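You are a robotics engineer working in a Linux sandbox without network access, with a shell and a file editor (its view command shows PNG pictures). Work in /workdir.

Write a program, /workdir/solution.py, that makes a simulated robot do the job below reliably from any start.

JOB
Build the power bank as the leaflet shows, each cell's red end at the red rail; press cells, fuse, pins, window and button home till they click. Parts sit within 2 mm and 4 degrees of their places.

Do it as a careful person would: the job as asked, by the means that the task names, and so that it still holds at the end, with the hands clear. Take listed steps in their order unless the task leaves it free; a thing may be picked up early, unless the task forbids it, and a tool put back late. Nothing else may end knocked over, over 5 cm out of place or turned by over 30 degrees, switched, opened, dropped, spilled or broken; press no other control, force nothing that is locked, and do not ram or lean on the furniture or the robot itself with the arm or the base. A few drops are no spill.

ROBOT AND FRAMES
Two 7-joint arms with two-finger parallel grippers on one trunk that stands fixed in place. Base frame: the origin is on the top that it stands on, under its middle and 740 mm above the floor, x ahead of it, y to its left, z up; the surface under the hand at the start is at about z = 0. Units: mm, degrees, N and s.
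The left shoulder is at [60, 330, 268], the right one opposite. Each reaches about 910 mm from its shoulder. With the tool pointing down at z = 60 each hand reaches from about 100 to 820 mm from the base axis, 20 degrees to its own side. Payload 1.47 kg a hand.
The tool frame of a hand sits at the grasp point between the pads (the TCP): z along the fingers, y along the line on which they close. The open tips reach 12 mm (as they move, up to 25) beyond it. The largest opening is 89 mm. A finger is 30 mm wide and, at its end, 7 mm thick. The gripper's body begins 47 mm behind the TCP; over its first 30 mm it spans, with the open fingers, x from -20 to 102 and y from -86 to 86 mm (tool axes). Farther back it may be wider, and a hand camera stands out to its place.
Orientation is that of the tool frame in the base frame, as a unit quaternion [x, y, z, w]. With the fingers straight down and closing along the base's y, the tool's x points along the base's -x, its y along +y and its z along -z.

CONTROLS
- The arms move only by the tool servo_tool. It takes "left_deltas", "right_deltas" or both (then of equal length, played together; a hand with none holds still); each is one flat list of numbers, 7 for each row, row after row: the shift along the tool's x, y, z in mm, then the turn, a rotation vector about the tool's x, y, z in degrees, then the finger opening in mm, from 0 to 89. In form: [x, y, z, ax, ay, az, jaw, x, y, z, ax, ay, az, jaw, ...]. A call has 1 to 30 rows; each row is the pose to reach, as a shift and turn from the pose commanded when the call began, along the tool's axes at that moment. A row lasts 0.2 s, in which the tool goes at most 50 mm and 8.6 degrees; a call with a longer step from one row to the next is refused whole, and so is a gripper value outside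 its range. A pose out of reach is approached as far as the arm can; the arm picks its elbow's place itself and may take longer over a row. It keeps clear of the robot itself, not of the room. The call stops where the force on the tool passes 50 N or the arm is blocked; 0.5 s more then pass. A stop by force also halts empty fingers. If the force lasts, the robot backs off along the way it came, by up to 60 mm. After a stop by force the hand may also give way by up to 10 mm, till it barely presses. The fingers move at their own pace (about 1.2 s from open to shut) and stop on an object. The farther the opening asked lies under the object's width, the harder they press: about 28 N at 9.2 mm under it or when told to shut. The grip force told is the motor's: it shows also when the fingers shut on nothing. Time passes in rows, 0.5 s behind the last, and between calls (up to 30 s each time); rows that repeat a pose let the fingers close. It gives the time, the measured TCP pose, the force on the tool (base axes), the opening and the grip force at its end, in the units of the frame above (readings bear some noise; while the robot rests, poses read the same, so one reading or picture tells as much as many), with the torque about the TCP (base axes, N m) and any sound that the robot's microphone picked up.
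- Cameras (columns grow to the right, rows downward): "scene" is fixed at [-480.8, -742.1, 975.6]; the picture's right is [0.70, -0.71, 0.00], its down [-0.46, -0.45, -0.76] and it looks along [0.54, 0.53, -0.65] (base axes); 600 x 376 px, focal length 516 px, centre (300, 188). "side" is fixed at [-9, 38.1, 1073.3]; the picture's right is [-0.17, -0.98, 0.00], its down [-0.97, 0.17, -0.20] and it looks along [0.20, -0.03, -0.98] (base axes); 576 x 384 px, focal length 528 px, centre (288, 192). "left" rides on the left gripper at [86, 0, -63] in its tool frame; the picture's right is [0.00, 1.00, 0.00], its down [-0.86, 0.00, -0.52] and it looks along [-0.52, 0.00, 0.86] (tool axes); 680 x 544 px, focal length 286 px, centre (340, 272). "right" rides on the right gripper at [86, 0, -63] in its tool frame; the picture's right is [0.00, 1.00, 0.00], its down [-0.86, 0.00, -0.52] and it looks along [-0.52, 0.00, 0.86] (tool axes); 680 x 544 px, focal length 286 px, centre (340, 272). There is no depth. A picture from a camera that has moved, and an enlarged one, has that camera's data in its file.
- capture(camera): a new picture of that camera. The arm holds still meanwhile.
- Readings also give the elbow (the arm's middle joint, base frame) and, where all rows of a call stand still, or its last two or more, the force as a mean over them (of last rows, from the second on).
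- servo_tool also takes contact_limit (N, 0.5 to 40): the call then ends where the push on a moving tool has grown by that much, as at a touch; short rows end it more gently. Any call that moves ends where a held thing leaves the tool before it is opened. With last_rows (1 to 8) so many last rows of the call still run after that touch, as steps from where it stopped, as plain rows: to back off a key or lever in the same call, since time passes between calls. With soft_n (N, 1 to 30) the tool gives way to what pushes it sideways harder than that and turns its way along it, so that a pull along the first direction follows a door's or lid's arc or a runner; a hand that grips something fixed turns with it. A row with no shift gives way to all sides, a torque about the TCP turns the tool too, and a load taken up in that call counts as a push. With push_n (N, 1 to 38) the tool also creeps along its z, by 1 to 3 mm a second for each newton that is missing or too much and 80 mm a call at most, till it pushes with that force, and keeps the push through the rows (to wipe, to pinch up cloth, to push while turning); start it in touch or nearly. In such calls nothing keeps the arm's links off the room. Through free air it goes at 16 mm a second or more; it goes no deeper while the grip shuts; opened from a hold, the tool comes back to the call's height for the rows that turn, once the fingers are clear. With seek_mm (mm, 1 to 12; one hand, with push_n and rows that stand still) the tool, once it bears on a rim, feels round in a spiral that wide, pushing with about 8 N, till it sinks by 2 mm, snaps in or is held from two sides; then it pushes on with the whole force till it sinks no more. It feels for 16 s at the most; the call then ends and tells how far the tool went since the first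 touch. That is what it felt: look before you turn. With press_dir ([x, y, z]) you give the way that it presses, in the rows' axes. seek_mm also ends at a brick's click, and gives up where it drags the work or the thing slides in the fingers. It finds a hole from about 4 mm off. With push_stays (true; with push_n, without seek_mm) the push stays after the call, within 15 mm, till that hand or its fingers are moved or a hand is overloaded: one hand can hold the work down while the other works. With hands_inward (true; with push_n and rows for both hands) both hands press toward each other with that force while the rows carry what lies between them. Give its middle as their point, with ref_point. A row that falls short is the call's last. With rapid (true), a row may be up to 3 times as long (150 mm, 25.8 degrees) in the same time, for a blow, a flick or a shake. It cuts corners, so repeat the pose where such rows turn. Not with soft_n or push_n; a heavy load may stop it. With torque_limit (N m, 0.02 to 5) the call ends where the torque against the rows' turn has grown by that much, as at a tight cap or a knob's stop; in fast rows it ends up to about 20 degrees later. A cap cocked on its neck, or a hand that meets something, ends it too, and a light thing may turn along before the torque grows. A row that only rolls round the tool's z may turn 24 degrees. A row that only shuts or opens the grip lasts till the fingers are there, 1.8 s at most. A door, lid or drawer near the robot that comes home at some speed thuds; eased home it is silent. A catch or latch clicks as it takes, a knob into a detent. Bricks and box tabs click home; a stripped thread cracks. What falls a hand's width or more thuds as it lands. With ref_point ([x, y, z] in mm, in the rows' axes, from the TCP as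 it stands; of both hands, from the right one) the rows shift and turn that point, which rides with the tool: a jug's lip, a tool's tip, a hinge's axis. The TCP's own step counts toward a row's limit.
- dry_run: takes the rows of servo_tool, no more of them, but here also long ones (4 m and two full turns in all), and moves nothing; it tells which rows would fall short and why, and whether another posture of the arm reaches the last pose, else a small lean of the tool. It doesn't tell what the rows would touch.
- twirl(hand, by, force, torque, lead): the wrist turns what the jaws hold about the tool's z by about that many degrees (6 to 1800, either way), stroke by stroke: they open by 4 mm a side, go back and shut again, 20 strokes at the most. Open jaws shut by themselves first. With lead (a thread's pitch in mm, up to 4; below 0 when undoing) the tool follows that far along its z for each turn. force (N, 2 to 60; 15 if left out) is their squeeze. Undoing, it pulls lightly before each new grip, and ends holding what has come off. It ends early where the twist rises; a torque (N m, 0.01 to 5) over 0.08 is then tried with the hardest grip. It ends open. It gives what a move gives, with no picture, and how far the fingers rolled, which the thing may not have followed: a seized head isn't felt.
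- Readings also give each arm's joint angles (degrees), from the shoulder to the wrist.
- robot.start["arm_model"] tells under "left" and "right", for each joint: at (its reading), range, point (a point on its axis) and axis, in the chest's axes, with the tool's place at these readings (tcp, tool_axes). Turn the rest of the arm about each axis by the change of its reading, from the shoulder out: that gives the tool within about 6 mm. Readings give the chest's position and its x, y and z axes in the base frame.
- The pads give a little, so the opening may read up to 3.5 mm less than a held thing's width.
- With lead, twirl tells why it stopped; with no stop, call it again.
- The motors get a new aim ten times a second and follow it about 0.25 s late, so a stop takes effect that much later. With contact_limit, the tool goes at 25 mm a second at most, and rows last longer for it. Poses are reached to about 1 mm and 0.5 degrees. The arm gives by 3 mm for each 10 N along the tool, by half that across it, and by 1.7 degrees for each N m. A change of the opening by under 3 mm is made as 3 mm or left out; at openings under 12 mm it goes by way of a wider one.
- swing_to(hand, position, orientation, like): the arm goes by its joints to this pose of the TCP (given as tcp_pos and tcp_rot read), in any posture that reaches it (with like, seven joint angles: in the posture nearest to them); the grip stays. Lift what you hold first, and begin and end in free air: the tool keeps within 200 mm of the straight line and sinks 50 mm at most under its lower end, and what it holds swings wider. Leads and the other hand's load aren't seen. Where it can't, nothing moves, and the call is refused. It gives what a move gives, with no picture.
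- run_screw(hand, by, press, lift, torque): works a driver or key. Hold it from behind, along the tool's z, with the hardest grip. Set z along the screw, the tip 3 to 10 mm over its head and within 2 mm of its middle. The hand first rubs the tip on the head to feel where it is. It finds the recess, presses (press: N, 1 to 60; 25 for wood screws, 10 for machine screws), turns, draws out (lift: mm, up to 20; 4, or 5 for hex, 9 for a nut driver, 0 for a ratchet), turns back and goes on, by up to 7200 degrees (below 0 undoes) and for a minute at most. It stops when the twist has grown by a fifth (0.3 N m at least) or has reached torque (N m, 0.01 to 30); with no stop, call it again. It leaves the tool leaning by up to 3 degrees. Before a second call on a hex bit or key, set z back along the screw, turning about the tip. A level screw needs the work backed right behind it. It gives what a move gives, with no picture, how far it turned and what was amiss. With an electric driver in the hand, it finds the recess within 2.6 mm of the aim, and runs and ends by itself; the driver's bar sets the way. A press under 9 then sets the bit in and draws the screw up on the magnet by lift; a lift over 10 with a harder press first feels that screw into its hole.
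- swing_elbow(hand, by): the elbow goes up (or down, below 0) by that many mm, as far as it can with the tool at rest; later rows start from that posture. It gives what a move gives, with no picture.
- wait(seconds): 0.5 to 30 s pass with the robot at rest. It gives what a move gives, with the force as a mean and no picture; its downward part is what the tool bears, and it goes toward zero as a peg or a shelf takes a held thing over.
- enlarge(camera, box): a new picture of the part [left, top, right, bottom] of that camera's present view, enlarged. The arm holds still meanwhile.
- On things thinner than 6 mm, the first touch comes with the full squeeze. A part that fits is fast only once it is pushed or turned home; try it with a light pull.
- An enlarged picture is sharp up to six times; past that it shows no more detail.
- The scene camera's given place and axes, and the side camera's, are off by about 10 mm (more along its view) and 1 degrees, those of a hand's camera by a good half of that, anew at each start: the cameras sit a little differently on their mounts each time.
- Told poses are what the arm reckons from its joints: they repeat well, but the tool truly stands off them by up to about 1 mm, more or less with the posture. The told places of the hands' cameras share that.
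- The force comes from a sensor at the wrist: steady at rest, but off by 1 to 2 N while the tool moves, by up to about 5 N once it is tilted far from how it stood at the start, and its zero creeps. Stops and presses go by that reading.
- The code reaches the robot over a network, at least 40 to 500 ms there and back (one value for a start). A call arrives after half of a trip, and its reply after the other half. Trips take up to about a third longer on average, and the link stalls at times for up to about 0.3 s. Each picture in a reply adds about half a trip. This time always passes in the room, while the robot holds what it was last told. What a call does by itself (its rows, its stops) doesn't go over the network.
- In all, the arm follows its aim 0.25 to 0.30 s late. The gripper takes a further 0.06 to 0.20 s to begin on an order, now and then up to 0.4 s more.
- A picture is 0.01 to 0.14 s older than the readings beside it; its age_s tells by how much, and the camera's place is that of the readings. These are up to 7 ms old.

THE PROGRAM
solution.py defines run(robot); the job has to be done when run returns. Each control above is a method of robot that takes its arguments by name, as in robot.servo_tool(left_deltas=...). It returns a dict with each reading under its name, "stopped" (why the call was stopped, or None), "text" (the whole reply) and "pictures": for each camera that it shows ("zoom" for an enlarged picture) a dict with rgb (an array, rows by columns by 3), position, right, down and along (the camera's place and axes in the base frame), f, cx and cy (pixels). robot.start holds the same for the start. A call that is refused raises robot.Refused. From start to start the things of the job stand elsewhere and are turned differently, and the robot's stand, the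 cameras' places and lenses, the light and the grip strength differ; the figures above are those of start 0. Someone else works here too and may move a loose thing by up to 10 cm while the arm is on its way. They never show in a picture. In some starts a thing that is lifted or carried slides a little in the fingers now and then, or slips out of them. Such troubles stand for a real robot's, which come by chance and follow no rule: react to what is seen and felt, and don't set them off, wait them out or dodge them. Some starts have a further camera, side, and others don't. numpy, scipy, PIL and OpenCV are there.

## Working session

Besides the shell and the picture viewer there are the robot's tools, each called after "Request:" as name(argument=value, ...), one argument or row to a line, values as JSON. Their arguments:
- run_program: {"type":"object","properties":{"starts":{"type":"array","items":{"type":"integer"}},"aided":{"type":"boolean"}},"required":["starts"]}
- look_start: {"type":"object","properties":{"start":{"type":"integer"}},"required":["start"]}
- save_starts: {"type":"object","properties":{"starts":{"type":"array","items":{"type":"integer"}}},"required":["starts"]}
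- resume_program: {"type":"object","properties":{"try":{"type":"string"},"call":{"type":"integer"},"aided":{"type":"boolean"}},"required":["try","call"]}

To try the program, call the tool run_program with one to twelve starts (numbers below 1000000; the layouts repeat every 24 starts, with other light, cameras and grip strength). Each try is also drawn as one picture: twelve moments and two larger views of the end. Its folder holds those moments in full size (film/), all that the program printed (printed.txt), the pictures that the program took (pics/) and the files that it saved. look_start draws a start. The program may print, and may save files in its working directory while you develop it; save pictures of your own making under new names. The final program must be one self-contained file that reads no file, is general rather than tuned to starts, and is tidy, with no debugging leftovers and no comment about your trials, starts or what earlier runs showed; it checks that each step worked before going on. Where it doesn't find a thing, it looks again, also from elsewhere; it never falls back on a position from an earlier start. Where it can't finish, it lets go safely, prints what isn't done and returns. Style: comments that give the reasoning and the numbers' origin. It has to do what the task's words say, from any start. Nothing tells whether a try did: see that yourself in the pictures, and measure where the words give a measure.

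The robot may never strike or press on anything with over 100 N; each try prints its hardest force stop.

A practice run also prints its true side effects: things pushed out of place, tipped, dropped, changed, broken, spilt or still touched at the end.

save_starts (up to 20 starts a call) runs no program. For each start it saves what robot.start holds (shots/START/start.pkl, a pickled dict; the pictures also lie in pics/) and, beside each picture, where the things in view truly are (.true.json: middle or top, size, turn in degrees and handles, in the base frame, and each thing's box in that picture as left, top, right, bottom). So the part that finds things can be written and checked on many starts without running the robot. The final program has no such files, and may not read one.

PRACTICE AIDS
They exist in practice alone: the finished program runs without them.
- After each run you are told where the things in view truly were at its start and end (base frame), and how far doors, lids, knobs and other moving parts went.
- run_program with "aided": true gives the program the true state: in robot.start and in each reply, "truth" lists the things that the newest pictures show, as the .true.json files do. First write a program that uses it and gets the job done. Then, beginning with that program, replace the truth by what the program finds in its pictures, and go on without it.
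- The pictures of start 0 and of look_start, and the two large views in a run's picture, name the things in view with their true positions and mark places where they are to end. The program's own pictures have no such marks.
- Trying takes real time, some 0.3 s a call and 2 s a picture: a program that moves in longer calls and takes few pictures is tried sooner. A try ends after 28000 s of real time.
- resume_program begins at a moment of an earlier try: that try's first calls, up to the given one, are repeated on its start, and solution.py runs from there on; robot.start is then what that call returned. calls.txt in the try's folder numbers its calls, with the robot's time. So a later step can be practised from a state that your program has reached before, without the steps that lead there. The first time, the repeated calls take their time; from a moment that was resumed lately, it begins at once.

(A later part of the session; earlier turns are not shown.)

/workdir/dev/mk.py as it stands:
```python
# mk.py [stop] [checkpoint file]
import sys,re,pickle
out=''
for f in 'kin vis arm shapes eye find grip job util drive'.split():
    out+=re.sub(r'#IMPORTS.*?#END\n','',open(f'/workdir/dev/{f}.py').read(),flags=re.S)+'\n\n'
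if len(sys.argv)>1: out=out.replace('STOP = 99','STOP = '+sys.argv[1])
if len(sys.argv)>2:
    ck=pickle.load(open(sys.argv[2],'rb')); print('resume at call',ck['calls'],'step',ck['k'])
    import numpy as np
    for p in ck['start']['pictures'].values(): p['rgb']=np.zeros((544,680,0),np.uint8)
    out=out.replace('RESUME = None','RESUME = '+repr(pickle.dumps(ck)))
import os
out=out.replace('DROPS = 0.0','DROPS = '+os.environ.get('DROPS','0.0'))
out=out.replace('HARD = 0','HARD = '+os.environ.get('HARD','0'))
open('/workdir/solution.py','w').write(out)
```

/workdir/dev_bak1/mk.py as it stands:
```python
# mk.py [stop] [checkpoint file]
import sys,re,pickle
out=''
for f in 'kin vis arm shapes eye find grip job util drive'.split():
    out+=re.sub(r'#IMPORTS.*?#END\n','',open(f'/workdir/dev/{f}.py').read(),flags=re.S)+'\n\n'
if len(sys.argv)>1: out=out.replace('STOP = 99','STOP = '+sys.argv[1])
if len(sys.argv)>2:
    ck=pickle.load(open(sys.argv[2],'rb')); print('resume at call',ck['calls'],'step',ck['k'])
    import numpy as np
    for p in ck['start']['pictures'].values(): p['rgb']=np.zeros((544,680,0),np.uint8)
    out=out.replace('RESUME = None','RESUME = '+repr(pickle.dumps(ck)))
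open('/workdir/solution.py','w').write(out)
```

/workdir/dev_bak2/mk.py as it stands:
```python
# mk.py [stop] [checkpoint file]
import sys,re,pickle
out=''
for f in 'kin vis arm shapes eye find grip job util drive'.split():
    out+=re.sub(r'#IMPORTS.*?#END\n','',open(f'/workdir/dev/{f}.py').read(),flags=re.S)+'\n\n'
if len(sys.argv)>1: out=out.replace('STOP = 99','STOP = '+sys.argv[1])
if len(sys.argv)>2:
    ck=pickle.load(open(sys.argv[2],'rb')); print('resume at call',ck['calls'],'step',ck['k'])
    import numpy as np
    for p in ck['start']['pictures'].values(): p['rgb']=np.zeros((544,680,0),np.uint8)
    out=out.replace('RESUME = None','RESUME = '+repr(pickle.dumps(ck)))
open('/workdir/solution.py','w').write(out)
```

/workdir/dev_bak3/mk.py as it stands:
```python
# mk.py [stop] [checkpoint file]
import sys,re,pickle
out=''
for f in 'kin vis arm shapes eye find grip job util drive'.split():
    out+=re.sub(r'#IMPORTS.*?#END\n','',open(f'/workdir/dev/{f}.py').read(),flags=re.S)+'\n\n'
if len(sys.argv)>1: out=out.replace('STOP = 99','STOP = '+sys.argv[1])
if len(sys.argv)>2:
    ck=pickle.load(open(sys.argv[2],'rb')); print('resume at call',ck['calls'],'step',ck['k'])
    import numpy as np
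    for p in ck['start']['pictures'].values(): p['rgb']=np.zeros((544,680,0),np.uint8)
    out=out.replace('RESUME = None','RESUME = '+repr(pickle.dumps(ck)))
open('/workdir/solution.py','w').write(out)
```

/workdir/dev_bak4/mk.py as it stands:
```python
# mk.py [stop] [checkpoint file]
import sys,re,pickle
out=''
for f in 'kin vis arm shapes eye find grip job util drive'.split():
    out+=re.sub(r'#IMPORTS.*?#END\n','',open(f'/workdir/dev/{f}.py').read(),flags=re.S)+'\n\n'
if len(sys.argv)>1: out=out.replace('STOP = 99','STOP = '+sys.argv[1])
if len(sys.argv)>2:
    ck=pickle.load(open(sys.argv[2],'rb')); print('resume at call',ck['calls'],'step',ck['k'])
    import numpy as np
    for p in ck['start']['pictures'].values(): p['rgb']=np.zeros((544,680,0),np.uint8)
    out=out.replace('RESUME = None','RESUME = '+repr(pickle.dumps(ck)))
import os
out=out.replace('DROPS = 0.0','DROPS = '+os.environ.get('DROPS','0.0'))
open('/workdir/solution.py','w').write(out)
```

```bash
sleep 20; cat /tmp/o1.txt; cd /workdir; cat dev/sm.py; cat dev/util.py; sed -n 1,200p dev/kin.py
```

```text
038_start48 [141.29 373.86   6.77] [0.45 0.89 0.  ]
true []
rough [(152, np.float64(20.0))]
   192 left False [143.86 397.17  26.11] z [-0.66, 0.26, -0.71] y [-0.72, 0.05, 0.69] move [ 33.77 -19.5    0.  ] tip-part [-13.29  29.44   2.4 ] foot [39.77  6.22 26.9 ]
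   194 left False [144.48 389.63  35.68] z [-0.73, 0.15, -0.67] y [0.35, 0.92, -0.17] move [39.  0.  0.] tip-part [-14.28  19.45  12.88] foot [38.11  4.13 33.29]
   195 right False [143.86 397.17  26.11] z [-0.66, 0.26, -0.71] y [-0.72, 0.05, 0.69] move [ 33.77 -19.5    0.  ] tip-part [-13.29  29.44   2.4 ] foot [39.77  6.22 26.9 ]
   234 left False [144.48 389.63  35.68] z [-0.73, 0.15, -0.67] y [0.35, 0.92, -0.17] move [27.  0.  0.] tip-part [-14.28  19.45  12.88] foot [38.11  4.13 23.57]
   243 left False [145.91 399.87  28.45] z [-0.7, 0.12, -0.71] y [-0.71, -0.01, 0.7] move [ 23.38 -13.5    0.  ] tip-part [-12.1   28.93   4.71] foot [47.14 14.16 22.49]
   246 right False [143.86 397.17  26.11] z [-0.66, 0.26, -0.71] y [-0.72, 0.05, 0.69] move [ 23.38 -13.5    0.  ] tip-part [-13.29  29.44   2.4 ] foot [39.77  6.22 19.85]
   256 left False [146.31 401.7   28.06] z [-0.68, 0.15, -0.72] y [-0.73, -0.09, 0.68] move [ 19.5  -33.77   0.  ] tip-part [-11.31  31.46   4.08] foot [46.26 11.64 11.74]
   273 right False [147.3  395.67  35.07] z [-0.69, 0.22, -0.69] y [0.36, 0.93, -0.06] move [ 19.5  -33.77   0.  ] tip-part [-10.59  27.11  11.8 ] foot [39.09  8.37  8.  ]
9
038_start51 [149.21 297.43  10.82] [0.96 0.27 0.  ]
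true []
rough []
   214 right False [161.96 311.59  38.16] z [-0.19, 0.18, -0.96] y [0.29, -0.93, -0.23] move [  0. -39.   0.] tip-part [ 8.11 18.42  4.18] foot [12.73  2.26  7.  ]
   215 left False [166.48 314.03  37.57] z [-0.62, 0.36, -0.7] y [0.77, 0.42, -0.47] move [  0. -39.   0.] tip-part [ 2.38 25.16  9.99] foot [45.56  3.31 14.62]
   218 left False [164.08 315.17  37.2 ] z [-0.53, 0.38, -0.76] y [0.78, -0.12, -0.61] move [ 13.5  -23.38   0.  ] tip-part [ 2.13 26.95  8.25] foot [36.66  2.26 18.86]
   219 right False [164.08 315.17  37.2 ] z [-0.53, 0.38, -0.76] y [0.78, -0.12, -0.61] move [ 13.5  -23.38   0.  ] tip-part [ 2.13 26.95  8.25] foot [36.66  2.26 18.86]
   235 left False [173.64 310.67  33.36] z [-0.54, 0.52, -0.66] y [-0.44, 0.49, 0.75] move [  0. -27.   0.] tip-part [11.4  25.72  6.72] foot [57.99 12.2  18.09]
   238 right False [161.96 311.59  38.16] z [-0.19, 0.18, -0.96] y [0.29, -0.93, -0.23] move [  0. -27.   0.] tip-part [ 8.11 18.42  4.18] foot [12.73  2.26  4.43]
   261 right False [168.43 307.44  36.8 ] z [-0.14, 0.54, -0.83] y [-0.36, 0.75, 0.55] move [  7.5  -12.99   0.  ] tip-part [15.83 22.92  6.04] foot [25.32  5.14 15.24]
   263 left False [168.43 307.44  36.8 ] z [-0.14, 0.54, -0.83] y [-0.36, 0.75, 0.55] move [  7.5  -12.99   0.  ] tip-part [15.83 22.92  6.04] foot [25.32  5.14 15.24]
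13
249
# sm.py run... : one line a step
import sys,re,glob
for run in [d for a in sys.argv[1:] for d in sorted(glob.glob(f'/workdir/runs/{a}*'))]:
    log=re.sub(r'np.float64\(([^)]*)\)',r'\1',open(run+'/log.txt').read()); print('#',run.split('/')[-1], re.findall(r'FAILED.*',log.split('==== ')[0]) or '')
    for b in log.split('==== ')[1:]:
        h=b.split(); o=f'{h[0]} {h[1][:3]} c{h[3]}:'; mx=0; n=0
        for l in b.splitlines()[1:]:
            w=l.split(); f=[float(x) for x in re.findall(r'-?\d+\.\d*',l)]
            if not w: continue
            if w[0]=='push': mx=max(mx,f[5]); n+=1; last=f; continue
            if n: o+=f' ({n}:{mx:.0f}N z{last[2]:.1f}'+(f' xy{max(abs(last[0]),abs(last[1])):.0f}' if max(abs(last[0]),abs(last[1]))>1.5 else '')+')'; n=mx=0
            if w[0]=='inspect': o+=f' i{f[0]*100:.0f}'
            elif w[0]=='plan': o+=(' '+re.findall(r"'(.)",l)[0].upper()+f'{f[0]:.0f}') if f else ' NOPLAN'
            elif w[0] in('SABOTAGE','SLIPPED','drag','IN'): o+=' ['+w[0][:4]+']'
            elif w[0]=='grasp' and 'ROUGH' in l: o+='(rough)'
            elif w[0]=='hover' and f[0]<.7: o+=f' hov{f[0]*100:.0f}'
            elif w[0]=='proceed' and w[1]!='install': o+=' '+w[1].upper()
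            elif w[0]=='hold' and (f[0]<.55 or f[4]>f[0]+.06): o+=f' hold{f[0]*100:.0f}/{f[4]*100:.0f}[{f[5]:.0f},{f[6]:.0f},{f[7]:.0f}]{w[-1]}'
            elif w[0]=='case' and (f[0]<.55 or max(abs(f[1]),abs(f[2]))>2.5): o+=f' case{f[0]*100:.0f}[{f[1]:.0f},{f[2]:.0f}]'
            elif w[0]=='set': o+=f' o{f[-1]:.1f}'
            elif w[0]=='home' and f[0]<.72: o+=f' home{f[0]*100:.0f}{w[-1]}'
            elif w[0]=='!!': o+=' *' if "['heard: snap'] None" in l else ' !!'+l[3:150].replace('the held thing left the tool; the commanded pose is now the measured one','LEFT').replace('servo_tool','')
            elif w[0] in('FAILED','SLID','gone','Traceback','SWING','MEMORY'): o+=' <'+l[:60].strip()+'>' if w[0]!='SWING' else ''
        print(o[:int(__import__('os').environ.get('W',420))])
import pickle,time,builtins,os
np.set_printoptions(precision=2,suppress=True,linewidth=200)
_log=open('log.txt','w')
def print(*a,**k): builtins.print(*a,**k,file=_log,flush=True)
KNOWN=('clock','left_','right_','chest','left joints','right joints')
def brief(r,h,tag=''):
    t=[l for l in r['text'].split('\n') if not l.startswith(KNOWN)]
    print(tag,round(r['clock'],1),h,r[h+'_tcp_pos'],'F',r[h+'_force'],'gap',r[h+'_finger_gap'],r[h+'_finger_force'],t or '')
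_n=[0]; TAG=['']
def keep(hand,shot,pic):
    _n[0]+=1; name=f'p{_n[0]:03d}_{hand.name[0]}_{TAG[0]}'
    d={k:v for k,v in shot.items() if k!='rgb'}; d.update(tool=pic.tool,mount=hand.mount,told=hand.told_mount,gap=hand.gap,oT=hand.other.T,ogap=hand.other.gap,hand=hand.name)
    pickle.dump(d,open(name+'.pkl','wb')); cv2.imwrite(name+'.png',shot['rgb'][...,::-1]); pic.name=name
    if resource.getrusage(0).ru_maxrss>480000: print('MEMORY',resource.getrusage(0).ru_maxrss); os._exit(3)
import resource,signal
signal.alarm(5000); cv2.setNumThreads(1)
SWINGS=[]
def told_truth(job,part,tag):
    tr=job.rig.truth
    if not tr: return
    want={'case':'power bank case','lid':'power bank lid','pad':'cell pad','cell':'round cell','pin':'corner pin','torch':'torch module','fuse':'flat fuse','board':'socket board'}.get(part.name)
    c=[t for t in tr if t['name']==want or want is None and part.name in t['name']]
    if not c: return print('truth',tag,part.name,'none',set(t['name'] for t in tr))
    t=min(c,key=lambda t:np.linalg.norm(part.place-t['centre'])); tool=part.hand.T
    print('truth',tag,part.name,'off',tool[:3,:3].T@(t['centre']-part.place),'tilt',t['tilt'],round(np.degrees(np.arccos(np.clip(part.T[2,2],-1,1)))),'yaw',t['yaw'],round(np.degrees(np.arctan2(part.T[1,0],part.T[0,0]))),'g',(-tool[2,:3]).round(1))
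def dump(job,part,pics,place,reach):
    pickle.dump(dict(name=part.name,pics=[p.name for p in pics],place=place,reach=reach,seats=[(p.name,s) for p,s in job.seats.items()],
        things=[(t.name,None if t is part else t.T) for t in job.things],leaflet=job.leaflet),open(f'fall_{pics[0].name[:4]}.pkl','wb'))
import contextlib
import functools
from collections import namedtuple

import numpy as np
import cv2
from scipy.spatial.transform import Rotation

EX, EY, EZ = np.eye(3)


def unit(v):
    v = np.asarray(v, float)
    return v / np.maximum(np.linalg.norm(v, axis=-1, keepdims=True), 1e-12)


def turn(axis, degrees):
    return Rotation.from_rotvec(unit(axis) * np.radians(degrees)).as_matrix()


def pose(R=None, p=(0, 0, 0)):
    T = np.eye(4)
    if R is not None:
        T[:3, :3] = R
    T[:3, 3] = p
    return T


def shift(x=0.0, y=0.0, z=0.0):
    return pose(None, (x, y, z))


def spin(axis, degrees):
    return pose(turn(axis, degrees))


def inv(T):
    return pose(T[:3, :3].T, -T[:3, :3].T @ T[:3, 3])


def apply(T, points):
    return np.asarray(points, float) @ T[:3, :3].T + T[:3, 3]


def around(points, margin):
    """The points, each moved by this margin to all six sides."""
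    return np.vstack([points + d for d in margin * np.vstack([np.eye(3), -np.eye(3)])])


def frame(x, z, p=(0, 0, 0)):
    """The pose with that z axis and an x axis as near to x as can be."""
    z = unit(z)
    y = unit(np.cross(z, x))
    return pose(np.column_stack([np.cross(y, z), y, z]), p)


def down(yaw=0.0, tilt=0.0):
    """Tool axes with the fingers down. At yaw 0 the camera is on the robot's side; a tilt above 0 raises it."""
    return turn(EZ, yaw) @ np.diag([-1.0, 1.0, -1.0]) @ turn(EY, tilt)


def between(A, B, share):
    """The pose that far along the straight way from A to B."""
    twist = Rotation.from_matrix(A[:3, :3].T @ B[:3, :3]).as_rotvec()
    return pose(A[:3, :3] @ Rotation.from_rotvec(twist * share).as_matrix(), A[:3, 3] + (B[:3, 3] - A[:3, 3]) * share)


def distance(A, B):
    return float(np.linalg.norm(A[:3, 3] - B[:3, 3]))


def angle_between(Ra, Rb):
    return np.degrees(np.arccos(np.clip((np.trace(Ra[:3, :3].T @ Rb[:3, :3]) - 1) / 2, -1, 1)))


class Chain:
    """One arm's kinematics from robot.start['arm_model'], for many postures at once."""

    def __init__(self, start, name):
        model = start['arm_model'][name]
        chest = np.array(start['chest position'], float)
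        self.side = 1.0 if name == 'left' else -1.0
        self.at = np.array(model['at'], float)
        self.low, self.high = np.array(model['range'], float).T
        self.points = np.array(model['point'], float) + chest
        self.axes = unit(model['axis'])
        self.tcp = np.array(model['tcp'], float) + chest
        self.tool = Rotation.from_matrix(np.array(model['tool_axes'], float).T).as_matrix()
        self.skew = np.array([np.cross(np.eye(3), a) for a in self.axes])

    def forward(self, Q):
        Q = np.atleast_2d(Q)
        angle = np.radians(Q - self.at)
        R = np.tile(np.eye(3), (len(Q), 1, 1))
        t = np.zeros((len(Q), 3))
        P, A = np.empty((2, len(Q), 7, 3))
        for i in range(7):
            P[:, i], A[:, i] = R @ self.points[i] + t, R @ self.axes[i]
            K, a = self.skew[i], angle[:, i, None, None]
            R = R @ (np.eye(3) + np.sin(a) * K + (1 - np.cos(a)) * (K @ K))
            t = P[:, i] - R @ self.points[i]
        return P, A, R @ self.tcp + t, R @ self.tool

    def poses(self, Q):
        _, _, p, R = self.forward(Q)
        T = np.tile(np.eye(4), (len(p), 1, 1))
        T[:, :3, :3], T[:, :3, 3] = R, p
        return T

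    def pose_of(self, q):
        return self.poses(q)[0]

    def solve(self, T, seeds, rounds=40, margin=4.0):
        """Damped least squares from each seed; returns the postures and which of them reach T (one pose or one each)."""
        Q = np.array(np.atleast_2d(seeds), float)
        T = np.broadcast_to(T, (len(Q), 4, 4))
        for _ in range(rounds):
            P, A, p, R = self.forward(Q)
            twist = Rotation.from_matrix(T[:, :3, :3] @ R.transpose(0, 2, 1)).as_rotvec()
            error = np.hstack([T[:, :3, 3] - p, 200 * twist])       # 200 mm weigh as much as a radian
            size = np.linalg.norm(error, axis=1)
            if size.max() < 0.3:
                break
            J = np.concatenate([np.cross(A, p[:, None] - P), 200 * A], axis=2).transpose(0, 2, 1)
            for _ in range(2):                                      # a joint at its limit is left out
                step = (J.transpose(0, 2, 1) @ np.linalg.solve(J @ J.transpose(0, 2, 1) + 60 * np.eye(6), error[..., None]))[..., 0]
                held = ((Q <= self.low + margin) & (step < 0)) | ((Q >= self.high - margin) & (step > 0))
                if not held.any():
                    break
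                J = J * ~held[:, None, :]
            step = np.degrees(step)
            step *= np.minimum(1, 25 / np.maximum(np.abs(step).max(axis=1, keepdims=True), 1e-9))
            Q = np.clip(Q + step, self.low + margin, self.high - margin)
        return Q, size < 1.0

    def spheres(self, Q, gap=89.0, load=()):
        """Centres (postures, spheres, 3) and radii of spheres that cover the arm and its load, and each one's link."""
        P, A, p, R = self.forward(Q)
        shoulder, elbow, wrist, flange = P[:, 1], P[:, 3], P[:, 4], P[:, 6]
        up = unit(P[:, 2] - shoulder)
        fore = A[:, 4] * np.sign(np.sum(A[:, 4] * (wrist - elbow), axis=1, keepdims=True))
        knee = wrist - 342.5 * fore
        s2, s4, s6 = -self.side * A[:, 1], self.side * A[:, 3], self.side * A[:, 5]
        x, y, z = R[:, :, 0], R[:, :, 1], R[:, :, 2]
        wide = 22 + gap / 2
        links = [(0, shoulder * (1, 1, 0.1), shoulder * (1, 1, 0.1), 62, 1),
                 (0, shoulder * (1, 1, 0.26), shoulder, 52, 5),
                 (1, shoulder + 50 * s2, shoulder + 100 * s2, 50, 2),
                 (1, shoulder + 100 * s2 + 45 * up, shoulder + 90 * s2 + 100 * up, 52, 2),
                 (2, shoulder + 45 * s2 + 130 * up, shoulder + 160 * up, 48, 2),
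                 (2, shoulder + 210 * up, P[:, 2], 47, 3),
                 (3, elbow, elbow + 90 * s4, 45, 3),
                 (3, (elbow + knee) / 2 + 90 * s4 + 25 * fore, knee + 85 * s4 + 85 * fore, 45, 3),
                 (4, knee + 40 * s4 + 105 * fore, knee + 115 * fore, 46, 2),
                 (4, knee + 150 * fore, knee + 190 * fore, 44, 2),
                 (5, wrist + 45 * s6 - 115 * fore, wrist + 85 * s6 - 60 * fore, 32, 2),
                 (5, wrist + 75 * s6, wrist - 10 * s6, 43, 3),
                 (6, (wrist + flange) / 2 - 50 * z, flange - 125 * z, 44, 2),
                 (6, flange - 85 * z, flange, 43, 3),
                 (7, p - 115 * z, p - 90 * z, 42, 2),
                 (7, p - 100 * z - 35 * x, p - 100 * z + 55 * x, 24, 2),
                 (7, p - 63 * z + 86 * x, p - 63 * z + 86 * x, 24, 1),
                 (7, p - 55 * z - wide * y, p - 55 * z + wide * y, 24, 3),
                 (8, p - 20 * z - (wide - 10) * y, p - 20 * z + (wide - 10) * y, 22, 2),
                 (8, p + 8 * z - (wide - 18) * y, p + 8 * z + (wide - 18) * y, 17, 2)]
        links += [(8, p + R @ centre, p + R @ centre, radius, 1) for centre, radius in load]
        centres, radii, link = [], [], []
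        for k, a, b, r, n in links:
            for t in np.linspace(0, 1, n):
                centres.append(a + (b - a) * t)
                radii.append(r)
                link.append(k)
        return np.stack(centres, axis=1), np.array(radii, float), np.array(link)
```

```bash
cd /workdir; python3 dev/mk.py; grep -n "^DROPS\|^HARD\|^STOP\|^RESUME" solution.py; du -sh runs; df -h /workdir | tail -1
```

```text
2589:RESUME = None
2590:STOP = 99
2604:DROPS = 0.0
2628:HARD = 0
9.3G	runs
/dev/vda        252G   13G   69G  16% /
```

Request:
run_program(
  starts=[61,71,43,40,25,28],
)

```text
start 61: the program did not end by itself; ended at 365 s after 193 calls; force stops 0; side effects: none; picture: runs/039_start61/film.png
truly, at the start (base frame, mm): power bank case middle [213.0, -70.0, 13.0], turned -90.0 degrees; socket board middle [312.0, 279.0, 12.0], turned 71.0 degrees; torch module middle [182.0, 375.0, 8.0], turned 78.0 degrees; cell pad middle [229.0, -308.0, 14.0], turned -88.0 degrees; cell pad middle [184.0, -310.0, 14.0], turned -88.0 degrees; power bank lid middle [311.0, -305.0, 18.0], turned -88.0 degrees; flat fuse middle [214.0, 160.0, 7.0], turned 160.0 degrees; round cell middle [385.0, 359.0, 9.0], turned -14.0 degrees; round cell middle [313.0, 239.0, 14.0], turned 90.0 degrees; round cell middle [313.0, 203.0, 14.0], turned -90.0 degrees; round cell middle [313.0, 167.0, 14.0], turned -90.0 degrees; round cell middle [313.0, 131.0, 14.0], turned 90.0 degrees; round cell middle [313.0, 95.0, 14.0], turned -90.0 degrees; corner pin middle [130.0, 257.0, 7.0], turned -148.0 degrees; corner pin middle [285.0, 341.0, 7.0], turned -63.0 degrees; corner pin middle [224.0, 313.0, 10.0], turned 57.0 degrees
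truly, at the end (base frame, mm): power bank case middle [213.0, -68.0, 13.0], turned -90.0 degrees; socket board middle [196.0, -136.0, 11.0], turned -89.0 degrees; torch module middle [238.0, -135.0, 11.0], turned -90.0 degrees; cell pad middle [229.0, -308.0, 14.0], turned -88.0 degrees; cell pad middle [184.0, -310.0, 14.0], turned -88.0 degrees; power bank lid middle [311.0, -305.0, 18.0], turned -88.0 degrees; flat fuse middle [214.0, 160.0, 7.0], turned 160.0 degrees; round cell middle [313.0, 239.0, 14.0], turned 90.0 degrees; round cell middle [313.0, 203.0, 14.0], turned -90.0 degrees; round cell middle [313.0, 167.0, 14.0], turned -90.0 degrees; round cell middle [313.0, 131.0, 14.0], turned 90.0 degrees; round cell middle [313.0, 95.0, 14.0], turned -90.0 degrees; corner pin middle [130.0, 257.0, 7.0], turned -148.0 degrees; corner pin middle [285.0, 341.0, 7.0], turned -63.0 degrees; corner pin middle [224.0, 313.0, 10.0], turned 55.0 degrees; corner pin middle [260.0, 160.0, 11.0], turned -164.0 degrees

start 71: the program ran to its end; ended at 1724 s after 1101 calls; force stops 0; side effects: none; picture: runs/039_start71/film.png
truly, at the start (base frame, mm): power bank case middle [189.0, -89.0, 13.0], turned 31.0 degrees; socket board middle [264.0, 366.0, 8.0], turned 107.0 degrees; torch module middle [209.0, 351.0, 8.0], turned -152.0 degrees; cell pad middle [228.0, -312.0, 14.0], turned -90.0 degrees; cell pad middle [183.0, -312.0, 14.0], turned -90.0 degrees; power bank lid middle [310.0, -312.0, 18.0], turned -90.0 degrees; flat fuse middle [201.0, 48.0, 3.0], turned -11.0 degrees; round cell middle [213.0, 258.0, 13.0], turned 103.0 degrees; round cell middle [313.0, 239.0, 14.0], turned 90.0 degrees; round cell middle [313.0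, 203.0, 14.0], turned -90.0 degrees; round cell middle [313.0, 167.0, 14.0], turned -90.0 degrees; round cell middle [313.0, 131.0, 14.0], turned 90.0 degrees; round cell middle [313.0, 95.0, 14.0], turned -90.0 degrees; corner pin middle [135.0, 258.0, 9.0], turned -174.0 degrees; corner pin middle [385.0, 230.0, 7.0], turned -24.0 degrees; corner pin middle [390.0, 167.0, 7.0], turned 37.0 degrees
truly, at the end (base frame, mm): power bank case middle [189.0, -87.0, 13.0], turned 31.0 degrees; socket board middle [256.0, -67.0, 11.0], turned 31.0 degrees; torch module middle [235.0, -31.0, 11.0], turned 31.0 degrees; cell pad middle [185.0, -113.0, 25.0], turned -149.0 degrees; cell pad middle [165.0, -78.0, 24.0], turned -149.0 degrees; power bank lid middle [188.0, -87.0, 26.0], turned 31.0 degrees; flat fuse middle [244.0, -45.0, 14.0], turned 32.0 degrees; round cell middle [127.0, -124.0, 12.0], turned 30.0 degrees; round cell middle [184.0, -90.0, 13.0], turned 31.0 degrees; round cell middle [146.0, -112.0, 13.0], turned 30.0 degrees; round cell middle [165.0, -101.0, 13.0], turned 30.0 degrees; round cell middle [203.0, -78.0, 12.0], turned 31.0 degrees; round cell middle [222.0, -67.0, 12.0], turned 31.0 degrees; corner pin middle [286.0, -62.0, 16.0], turned -116.0 degrees; corner pin middle [257.0, -14.0, 16.0], turned 43.0 degrees; corner pin middle [91.0, -112.0, 15.0], turned -147.0 degrees

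start 43: the program did not end by itself; ended at 327 s after 177 calls; force stops 0; side effects: none; picture: runs/039_start43/film.png
truly, at the start (base frame, mm): power bank case middle [213.0, -70.0, 13.0], turned -90.0 degrees; socket board middle [219.0, 223.0, 12.0], turned 80.0 degrees; torch module middle [164.0, 373.0, 8.0], turned -36.0 degrees; cell pad middle [228.0, -312.0, 14.0], turned -90.0 degrees; cell pad middle [183.0, -312.0, 14.0], turned -90.0 degrees; power bank lid middle [310.0, -312.0, 18.0], turned -90.0 degrees; flat fuse middle [213.0, 138.0, 7.0], turned 3.0 degrees; round cell middle [313.0, 275.0, 14.0], turned -90.0 degrees; round cell middle [313.0, 239.0, 14.0], turned 90.0 degrees; round cell middle [313.0, 203.0, 14.0], turned -90.0 degrees; round cell middle [313.0, 167.0, 14.0], turned -90.0 degrees; round cell middle [313.0, 131.0, 14.0], turned 90.0 degrees; round cell middle [353.0, 12.0, 9.0], turned -99.0 degrees; corner pin middle [283.0, 302.0, 11.0], turned -112.0 degrees; corner pin middle [159.0, 177.0, 11.0], turned -19.0 degrees; corner pin middle [140.0, 248.0, 10.0], turned -164.0 degrees
truly, at the end (base frame, mm): power bank case middle [213.0, -69.0, 13.0], turned -90.0 degrees; socket board middle [196.0, -137.0, 11.0], turned -90.0 degrees; torch module middle [238.0, -137.0, 11.0], turned -90.0 degrees; cell pad middle [228.0, -312.0, 14.0], turned -90.0 degrees; cell pad middle [183.0, -312.0, 14.0], turned -90.0 degrees; power bank lid middle [310.0, -312.0, 18.0], turned -90.0 degrees; flat fuse middle [213.0, 138.0, 7.0], turned 3.0 degrees; round cell middle [313.0, 275.0, 14.0], turned -90.0 degrees; round cell middle [313.0, 239.0, 14.0], turned 90.0 degrees; round cell middle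 [313.0, 203.0, 14.0], turned -90.0 degrees; round cell middle [313.0, 167.0, 14.0], turned -90.0 degrees; round cell middle [313.0, 131.0, 14.0], turned 90.0 degrees; round cell middle [353.0, 12.0, 9.0], turned -99.0 degrees; corner pin middle [283.0, 302.0, 11.0], turned -112.0 degrees; corner pin middle [161.0, 176.0, 11.0], turned -26.0 degrees; corner pin middle [140.0, 248.0, 10.0], turned -165.0 degrees

start 40: the program ran to its end; ended at 1854 s after 1271 calls; force stops 0; side effects: none; picture: runs/039_start40/film.png
truly, at the start (base frame, mm): power bank case middle [221.0, -75.0, 13.0], turned -89.0 degrees; socket board middle [164.0, 326.0, 8.0], turned -91.0 degrees; torch module middle [153.0, 378.0, 8.0], turned -79.0 degrees; cell pad middle [228.0, -312.0, 14.0], turned -90.0 degrees; cell pad middle [183.0, -312.0, 14.0], turned -90.0 degrees; power bank lid middle [310.0, -312.0, 18.0], turned -90.0 degrees; flat fuse middle [145.0, 42.0, 3.0], turned 70.0 degrees; round cell middle [318.0, 395.0, 9.0], turned 65.0 degrees; round cell middle [313.0, 239.0, 14.0], turned 90.0 degrees; round cell middle [313.0, 203.0, 14.0], turned -90.0 degrees; round cell middle [313.0, 167.0, 14.0], turned -90.0 degrees; round cell middle [313.0, 131.0, 14.0], turned 90.0 degrees; round cell middle [313.0, 95.0, 14.0], turned -90.0 degrees; corner pin middle [377.0, 254.0, 10.0], turned -4.0 degrees; corner pin middle [384.0, 327.0, 7.0], turned 59.0 degrees; corner pin middle [204.0, 261.0, 11.0], turned 121.0 degrees
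truly, at the end (base frame, mm): power bank case middle [226.0, -110.0, 13.0], turned -88.0 degrees; socket board middle [212.0, -178.0, 11.0], turned -88.0 degrees; torch module middle [254.0, -177.0, 11.0], turned -88.0 degrees; cell pad middle [246.0, -93.0, 24.0], turned -87.0 degrees; cell pad middle [206.0, -94.0, 24.0], turned -88.0 degrees; power bank lid middle [226.0, -110.0, 26.0], turned -88.0 degrees; flat fuse middle [237.0, -177.0, 14.0], turned -88.0 degrees; round cell middle [224.0, -60.0, 13.0], turned -88.0 degrees; round cell middle [226.0, -104.0, 12.0], turned -87.0 degrees; round cell middle [227.0, -127.0, 12.0], turned -87.0 degrees; round cell middle [225.0, -82.0, 12.0], turned -88.0 degrees; round cell middle [228.0, -149.0, 12.0], turned -88.0 degrees; round cell middle [223.0, -38.0, 12.0], turned -88.0 degrees; corner pin middle [250.0, -12.0, 17.0], turned -75.0 degrees; corner pin middle [194.0, -15.0, 17.0], turned 78.0 degrees; corner pin middle [258.0, -205.0, 16.0], turned 103.0 degrees

start 25: the program ran to its end; ended at 1636 s after 1083 calls; force stops 0; side effects: none; picture: runs/039_start25/film.png
truly, at the start (base frame, mm): power bank case middle [197.0, -123.0, 13.0], turned -8.0 degrees; socket board middle [171.0, 393.0, 8.0], turned -129.0 degrees; torch module middle [216.0, 266.0, 12.0], turned 81.0 degrees; cell pad middle [228.0, -312.0, 14.0], turned -90.0 degrees; cell pad middle [183.0, -312.0, 14.0], turned -90.0 degrees; power bank lid middle [310.0, -312.0, 18.0], turned -90.0 degrees; flat fuse middle [272.0, 6.0, 3.0], turned 108.0 degrees; round cell middle [313.0, 275.0, 14.0], turned -90.0 degrees; round cell middle [340.0, 331.0, 9.0], turned 73.0 degrees; round cell middle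 [313.0, 203.0, 14.0], turned -90.0 degrees; round cell middle [313.0, 167.0, 14.0], turned -90.0 degrees; round cell middle [313.0, 131.0, 14.0], turned 90.0 degrees; round cell middle [313.0, 95.0, 14.0], turned -90.0 degrees; corner pin middle [261.0, 359.0, 7.0], turned 88.0 degrees; corner pin middle [140.0, 204.0, 10.0], turned 144.0 degrees; corner pin middle [253.0, 164.0, 11.0], turned 172.0 degrees
truly, at the end (base frame, mm): power bank case middle [248.0, -121.0, 13.0], turned -11.0 degrees; socket board middle [311.0, -151.0, 11.0], turned -11.0 degrees; torch module middle [319.0, -110.0, 11.0], turned -11.0 degrees; cell pad middle [236.0, -99.0, 25.0], turned 169.0 degrees; cell pad middle [228.0, -138.0, 25.0], turned -11.0 degrees; power bank lid middle [247.0, -121.0, 26.0], turned -11.0 degrees; flat fuse middle [316.0, -126.0, 14.0], turned 169.0 degrees; round cell middle [177.0, -108.0, 13.0], turned -11.0 degrees; round cell middle [199.0, -112.0, 12.0], turned -10.0 degrees; round cell middle [220.0, -116.0, 12.0], turned -10.0 degrees; round cell middle [242.0, -120.0, 13.0], turned -11.0 degrees; round cell middle [286.0, -129.0, 13.0], turned -11.0 degrees; round cell middle [264.0, -124.0, 13.0], turned -11.0 degrees; corner pin middle [158.0, -75.0, 17.0], turned 177.0 degrees; corner pin middle [337.0, -167.0, 16.0], turned -180.0 degrees; corner pin middle [147.0, -131.0, 16.0], turned 136.0 degrees

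start 28: the program did not end by itself; ended at 307 s after 153 calls; force stops 0; side effects: none; picture: runs/039_start28/film.png
truly, at the start (base frame, mm): power bank case middle [200.0, -73.0, 13.0], turned -91.0 degrees; socket board middle [385.0, 387.0, 8.0], turned -53.0 degrees; torch module middle [238.0, 210.0, 12.0], turned -90.0 degrees; cell pad middle [228.0, -312.0, 14.0], turned -90.0 degrees; cell pad middle [183.0, -312.0, 14.0], turned -90.0 degrees; power bank lid middle [310.0, -312.0, 18.0], turned -90.0 degrees; flat fuse middle [197.0, 162.0, 7.0], turned -39.0 degrees; round cell middle [252.0, 407.0, 9.0], turned 126.0 degrees; round cell middle [313.0, 239.0, 14.0], turned 90.0 degrees; round cell middle [313.0, 203.0, 14.0], turned -90.0 degrees; round cell middle [313.0, 167.0, 14.0], turned -90.0 degrees; round cell middle [313.0, 131.0, 14.0], turned 90.0 degrees; round cell middle [313.0, 95.0, 14.0], turned -90.0 degrees; corner pin middle [137.0, 194.0, 9.0], turned 155.0 degrees; corner pin middle [195.0, 293.0, 11.0], turned -106.0 degrees; corner pin middle [336.0, 343.0, 7.0], turned 158.0 degrees
truly, at the end (base frame, mm): power bank case middle [200.0, -72.0, 13.0], turned -91.0 degrees; socket board middle [181.0, -139.0, 11.0], turned -91.0 degrees; torch module middle [222.0, -141.0, 11.0], turned -91.0 degrees; cell pad middle [228.0, -312.0, 14.0], turned -90.0 degrees; cell pad middle [183.0, -312.0, 14.0], turned -90.0 degrees; power bank lid middle [310.0, -312.0, 18.0], turned -90.0 degrees; flat fuse middle [197.0, 162.0, 7.0], turned -39.0 degrees; round cell middle [252.0, 407.0, 9.0], turned 126.0 degrees; round cell middle [313.0, 239.0, 14.0], turned 90.0 degrees; round cell middle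 [313.0, 203.0, 14.0], turned -90.0 degrees; round cell middle [313.0, 167.0, 14.0], turned -90.0 degrees; round cell middle [313.0, 131.0, 14.0], turned 90.0 degrees; round cell middle [313.0, 95.0, 14.0], turned -90.0 degrees; corner pin middle [137.0, 194.0, 9.0], turned 155.0 degrees; corner pin middle [195.0, 293.0, 11.0], turned -106.0 degrees; corner pin middle [336.0, 343.0, 7.0], turned 158.0 degrees
```

```bash
cd /workdir; for s in 61 43 28; do tail -5 runs/039_start$s/log.txt | cut -c1-200; tail -3 runs/039_start$s/printed.txt; done; python3 dev/sm.py 039
```

```text
==== 2 fuse call 176 clock 304 real 265 cpu 59 rss 268
settle fuse 2 [np.float64(0.92), np.float64(0.92), np.float64(0.97), np.float64(0.97), np.float64(0.97), np.float64(0.88), np.float64(0.88), np.float64(0.88)]
inspect fuse 0.97 [214.06 160.18   6.53] [213.91 160.22   6.69] up [0. 1. 0.]
drag fuse right top 120 [213.91 160.22   6.69] [18.   31.18  0.  ] [ 0.  0. -1.] [0.5  0.87 0.  ] foot [91.74 81.76]
MEMORY 582968
   dry left ok
settle fuse 2 [np.float64(0.95), np.float64(0.95), np.float64(0.99), np.float64(0.99), np.float64(0.99), np.float64(0.94), np.float64(0.94), np.float64(0.94)]
inspect fuse 0.99 [213.54 137.69   6.44] [212.72 137.78   6.7 ] up [ 0.  1. -0.]
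drag fuse right top 135 [212.72 137.78   6.7 ] [  6.   -10.39   0.  ] [ 0.  0. -1.] [ 0.5  -0.87  0.  ] foot [122.24 133.8 ]
MEMORY 603876
==== 2 fuse call 138 clock 259 real 227 cpu 49 rss 264
settle fuse 2 [np.float64(0.91), np.float64(0.9), np.float64(0.94), np.float64(0.94), np.float64(0.94), np.float64(0.88), np.float64(0.88), np.float64(0.88)]
inspect fuse 0.94 [197.17 161.57   6.04] [196.64 161.92   6.62] up [0. 1. 0.]
drag fuse right push 219 [196.64 161.92   6.62] [12.99 -7.5   0.  ] [-0.47 -0.02 -0.88] [ 0.88 -0.05 -0.47] foot [ 90.79 105.32]
MEMORY 556856
# 039_start25 
0 boa c72: i86 L8 i83 i81 R99 <FAILED the right hand missed the board 109> <gone board [170.33 393.21   6.84]> i71 R25 (6:0N z0.5) o4.0
1 tor c172: i94 R26 (1:0N z0.7) o4.2
2 fus c199: i102 R67 HAND_OVER (5:11N z-0.0) o3.0 (6:12N z5.6) * (1:9N z2.5)
3 cel c275: i80 L14 o11.0 home64p060 (6:8N z4.8) * (1:7N z3.3) home55p061
4 cel c325: i78 L14 o11.3 home62p069 (6:8N z5.0) * (1:7N z3.0) home67p070
5 cel c368: i88 L13 o11.3 home57p076 (7:8N z3.9) * (1:7N z2.4) home69p079
6 cel c415: i83 L12 o11.0 home68p085 (6:10N z4.4) * (1:7N z2.9) home67p086
7 cel c456: i81 L10 o11.5 home61p092 (6:10N z5.0) * (1:8N z3.4) home61p093
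8 cel c498: i81 L10 o11.0 (7:10N z4.5) * (1:8N z3.0) home54p100 home71p102
9 pad c546: i100 L56 o1.7
10 pad c584: i99 L18 hold60/72[2,-2,-0]p112 o2.3
11 lid c616: i89 L11 (1:1N z0.4) o-0.6
12 pin c651: i101 L107 PUT_DOWN i101 L46 HAND_OVER (8:13N z4.0) o3.0 (6:12N z2.2) * (1:10N z0.8)
13 pin c747: i93 R73 PUT_DOWN i101 R47 HAND_OVER (9:10N z1.5) * (1:11N z0.5) o-0.4
14 pin c829: i95 R79 PUT_DOWN i100 L48 HAND_OVER hold46/46[5,1,23]p154 (7:12N z4.7) o3.8 (5:10N z3.7) * (1:9N z2.0)
15 pin c915: i99 R56 HAND_OVER (8:12N z3.7) o2.8 (5:13N z5.7) * (1:9N z2.8)
16 win c995: i84 R27 (5:16N z2.6) * (1:16N z1.9) o0.9
17 but c1033: i90 L14 (1:1N z0.7) o1.7 (4:7N z3.3) * (1:8N z2.2)
18 end c1078:
# 039_start28 
0 boa c74: i82 L21 (1:0N z0.4) o3.9
1 tor c108: i93 R22 (1:0N z-0.0) o3.5
2 fus c138: i94 [drag] <MEMORY 556856>
# 039_start40 
0 boa c75: i70 L157(rough) <FAILED the fingers met something at the board 90> i69 L161(rough) <FAILED the fingers met something at the board 129> i79 L166(rough) !!!! would meet 178 [('left', [110.7, 72.6, -98.4, 168.9, 57.2, 95.8, -59.9], array([11.])), ('right', [44.7, -34.7, -70.0, 120.0, -24.7, 79.9, -132. <FAILED the fingers met something at the board 179> <gone lid [ 310.38 -312.44   17.07]> i72 L166(rough) !!!
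1 tor c309: i83 L89 PUT_DOWN i87 L20 (1:0N z0.3) o3.8
2 fus c362: i82 L98 PUT_DOWN i93 R69 HAND_OVER (6:10N z0.0) o3.0 (6:12N z5.1) * (1:10N z2.3) home70p081
3 cel c455: i87 L11 o11.0 (6:9N z4.6) * (1:7N z2.8)
4 cel c500: i73 R18 hold69/79[-0,-0,-27]p093 o9.2 (6:9N z4.1) * (1:8N z3.1)
5 cel c544: i77 L12 o9.3 home71p101 (7:9N z3.3) * (1:8N z1.6)
6 cel c591: i84 L12 o11.0 (7:9N z3.7) * (1:9N z2.1)
7 cel c636: i87 L11 o10.7 (7:8N z3.8) * (1:8N z2.4)
8 cel c681: i88 L11 o9.9 (7:9N z4.3) * (1:8N z2.6)
9 pad c723: i76 L31 hov10 <FAILED the pad is not under the hand 740> i91 R120 hold68/75[3,1,-6]p135 o1.9
10 pad c796: i98 L20 hold69/90[0,3,-2]p140 hold72/89[0,2,-2]p141 o1.6
11 lid c822: home64p144 i91 R11 (1:2N z0.7) o-0.3
12 pin c854: i88 R51 HAND_OVER (9:13N z5.0) o4.0 (6:12N z6.4) * (1:10N z3.4)
13 pin c933: i99 L74 PUT_DOWN i97 R49 HAND_OVER hold47/51[-5,-1,23]p167 (8:11N z4.9) o3.9 (7:12N z6.3) * (1:10N z2.2)
14 pin c1030: i94 L54 HAND_OVER (8:13N z4.0) o3.1 (5:12N z5.8) * (1:8N z3.1)
15 pin c1105: i101 L49 HAND_OVER case40[-0,-0] (12:12N z4.7) o3.7 (5:12N z5.5) * (1:9N z3.0)
16 win c1178: i92 L32 (7:16N z2.4) * (1:16N z1.7) o0.7
17 but c1221: i86 L16 (4:10N z0.6) o1.6 (4:7N z3.7) * (1:8N z2.9)
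18 end c1267:
# 039_start43 
0 boa c73: i77 R68 PUT_DOWN i80 L20 (1:2N z-0.3) o3.2
1 tor c118: i82 L58 (1:0N z-0.3) o3.2
2 fus c161: i99 [drag] <MEMORY 603876>
# 039_start61 
0 boa c78: i78 L23 (1:4N z1.8) o5.3 (1:0N z-0.7) o2.8
1 tor c113: i82 R71 PUT_DOWN i90 L18 (1:0N z-0.2) o3.3
2 fus c176: i97 [drag] <MEMORY 582968>
# 039_start71 
0 boa c73: i85 R24 (1:0N z-0.3) o3.2 home68p027
1 tor c104: i90 R28 (1:0N z0.1) o3.6
2 fus c144: i103 L80 PUT_DOWN i99 R65 HAND_OVER (2:7N z0.6) o3.6 (7:12N z5.6) * (1:8N z2.7) case82[4,4]
3 cel c234: i83 R26 o7.3 (7:9N z4.5) * (1:8N z2.8) home68p053
4 cel c292: i88 L16 o10.0 home66p059 (6:9N z4.7) * (1:8N z3.1)
5 cel c345: i89 L11 o10.9 home69p066 (6:8N z4.7) * (1:7N z3.2)
6 cel c386: i90 L12 o9.6 (6:10N z4.6) * (1:8N z2.8) home70p074
7 cel c428: i84 L9 o8.8 home68p080 (7:10N z3.5) * (1:8N z2.1)
8 cel c470: i87 L10 o9.5 home71p087 (7:10N z3.8) * (1:8N z2.2)
9 pad c512: i92 L19 hold70/79[-0,3,-3]p092 hold75/88[-3,4,-3]p093 o1.6
10 pad c545: i92 L56 o1.7
11 lid c579: home69p102 i88 L12 (1:1N z0.6) o-0.4
12 pin c617: i94 R122 PUT_DOWN i101 R48 HAND_OVER (8:12N z5.8) o4.9 (5:13N z6.0) * (1:9N z3.0)
13 pin c724: i102 L99 PUT_DOWN i102 L48 HAND_OVER (7:11N z4.9) o3.9 (6:13N z5.7) * (1:9N z2.9)
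14 pin c811: i101 R48 HAND_OVER (8:13N z5.4) o4.4 (6:13N z6.3) * (1:9N z3.5)
15 pin c888: i101 L78 PUT_DOWN i101 R51 <FAILED the right hand missed the pin 923> <gone pin [318.93  -0.52   6.68]> i100 R53 HAND_OVER (8:13N z4.7) o3.6 (6:12N z3.9) * (1:10N z2.4)
16 win c1013: i85 R33 (5:14N z2.5) * (1:15N z1.5) o0.5 home56p170
17 but c1056: i91 R20 (1:2N z0.7) o1.7 (4:8N z3.1) * (1:9N z2.1)
18 end c1099:
```

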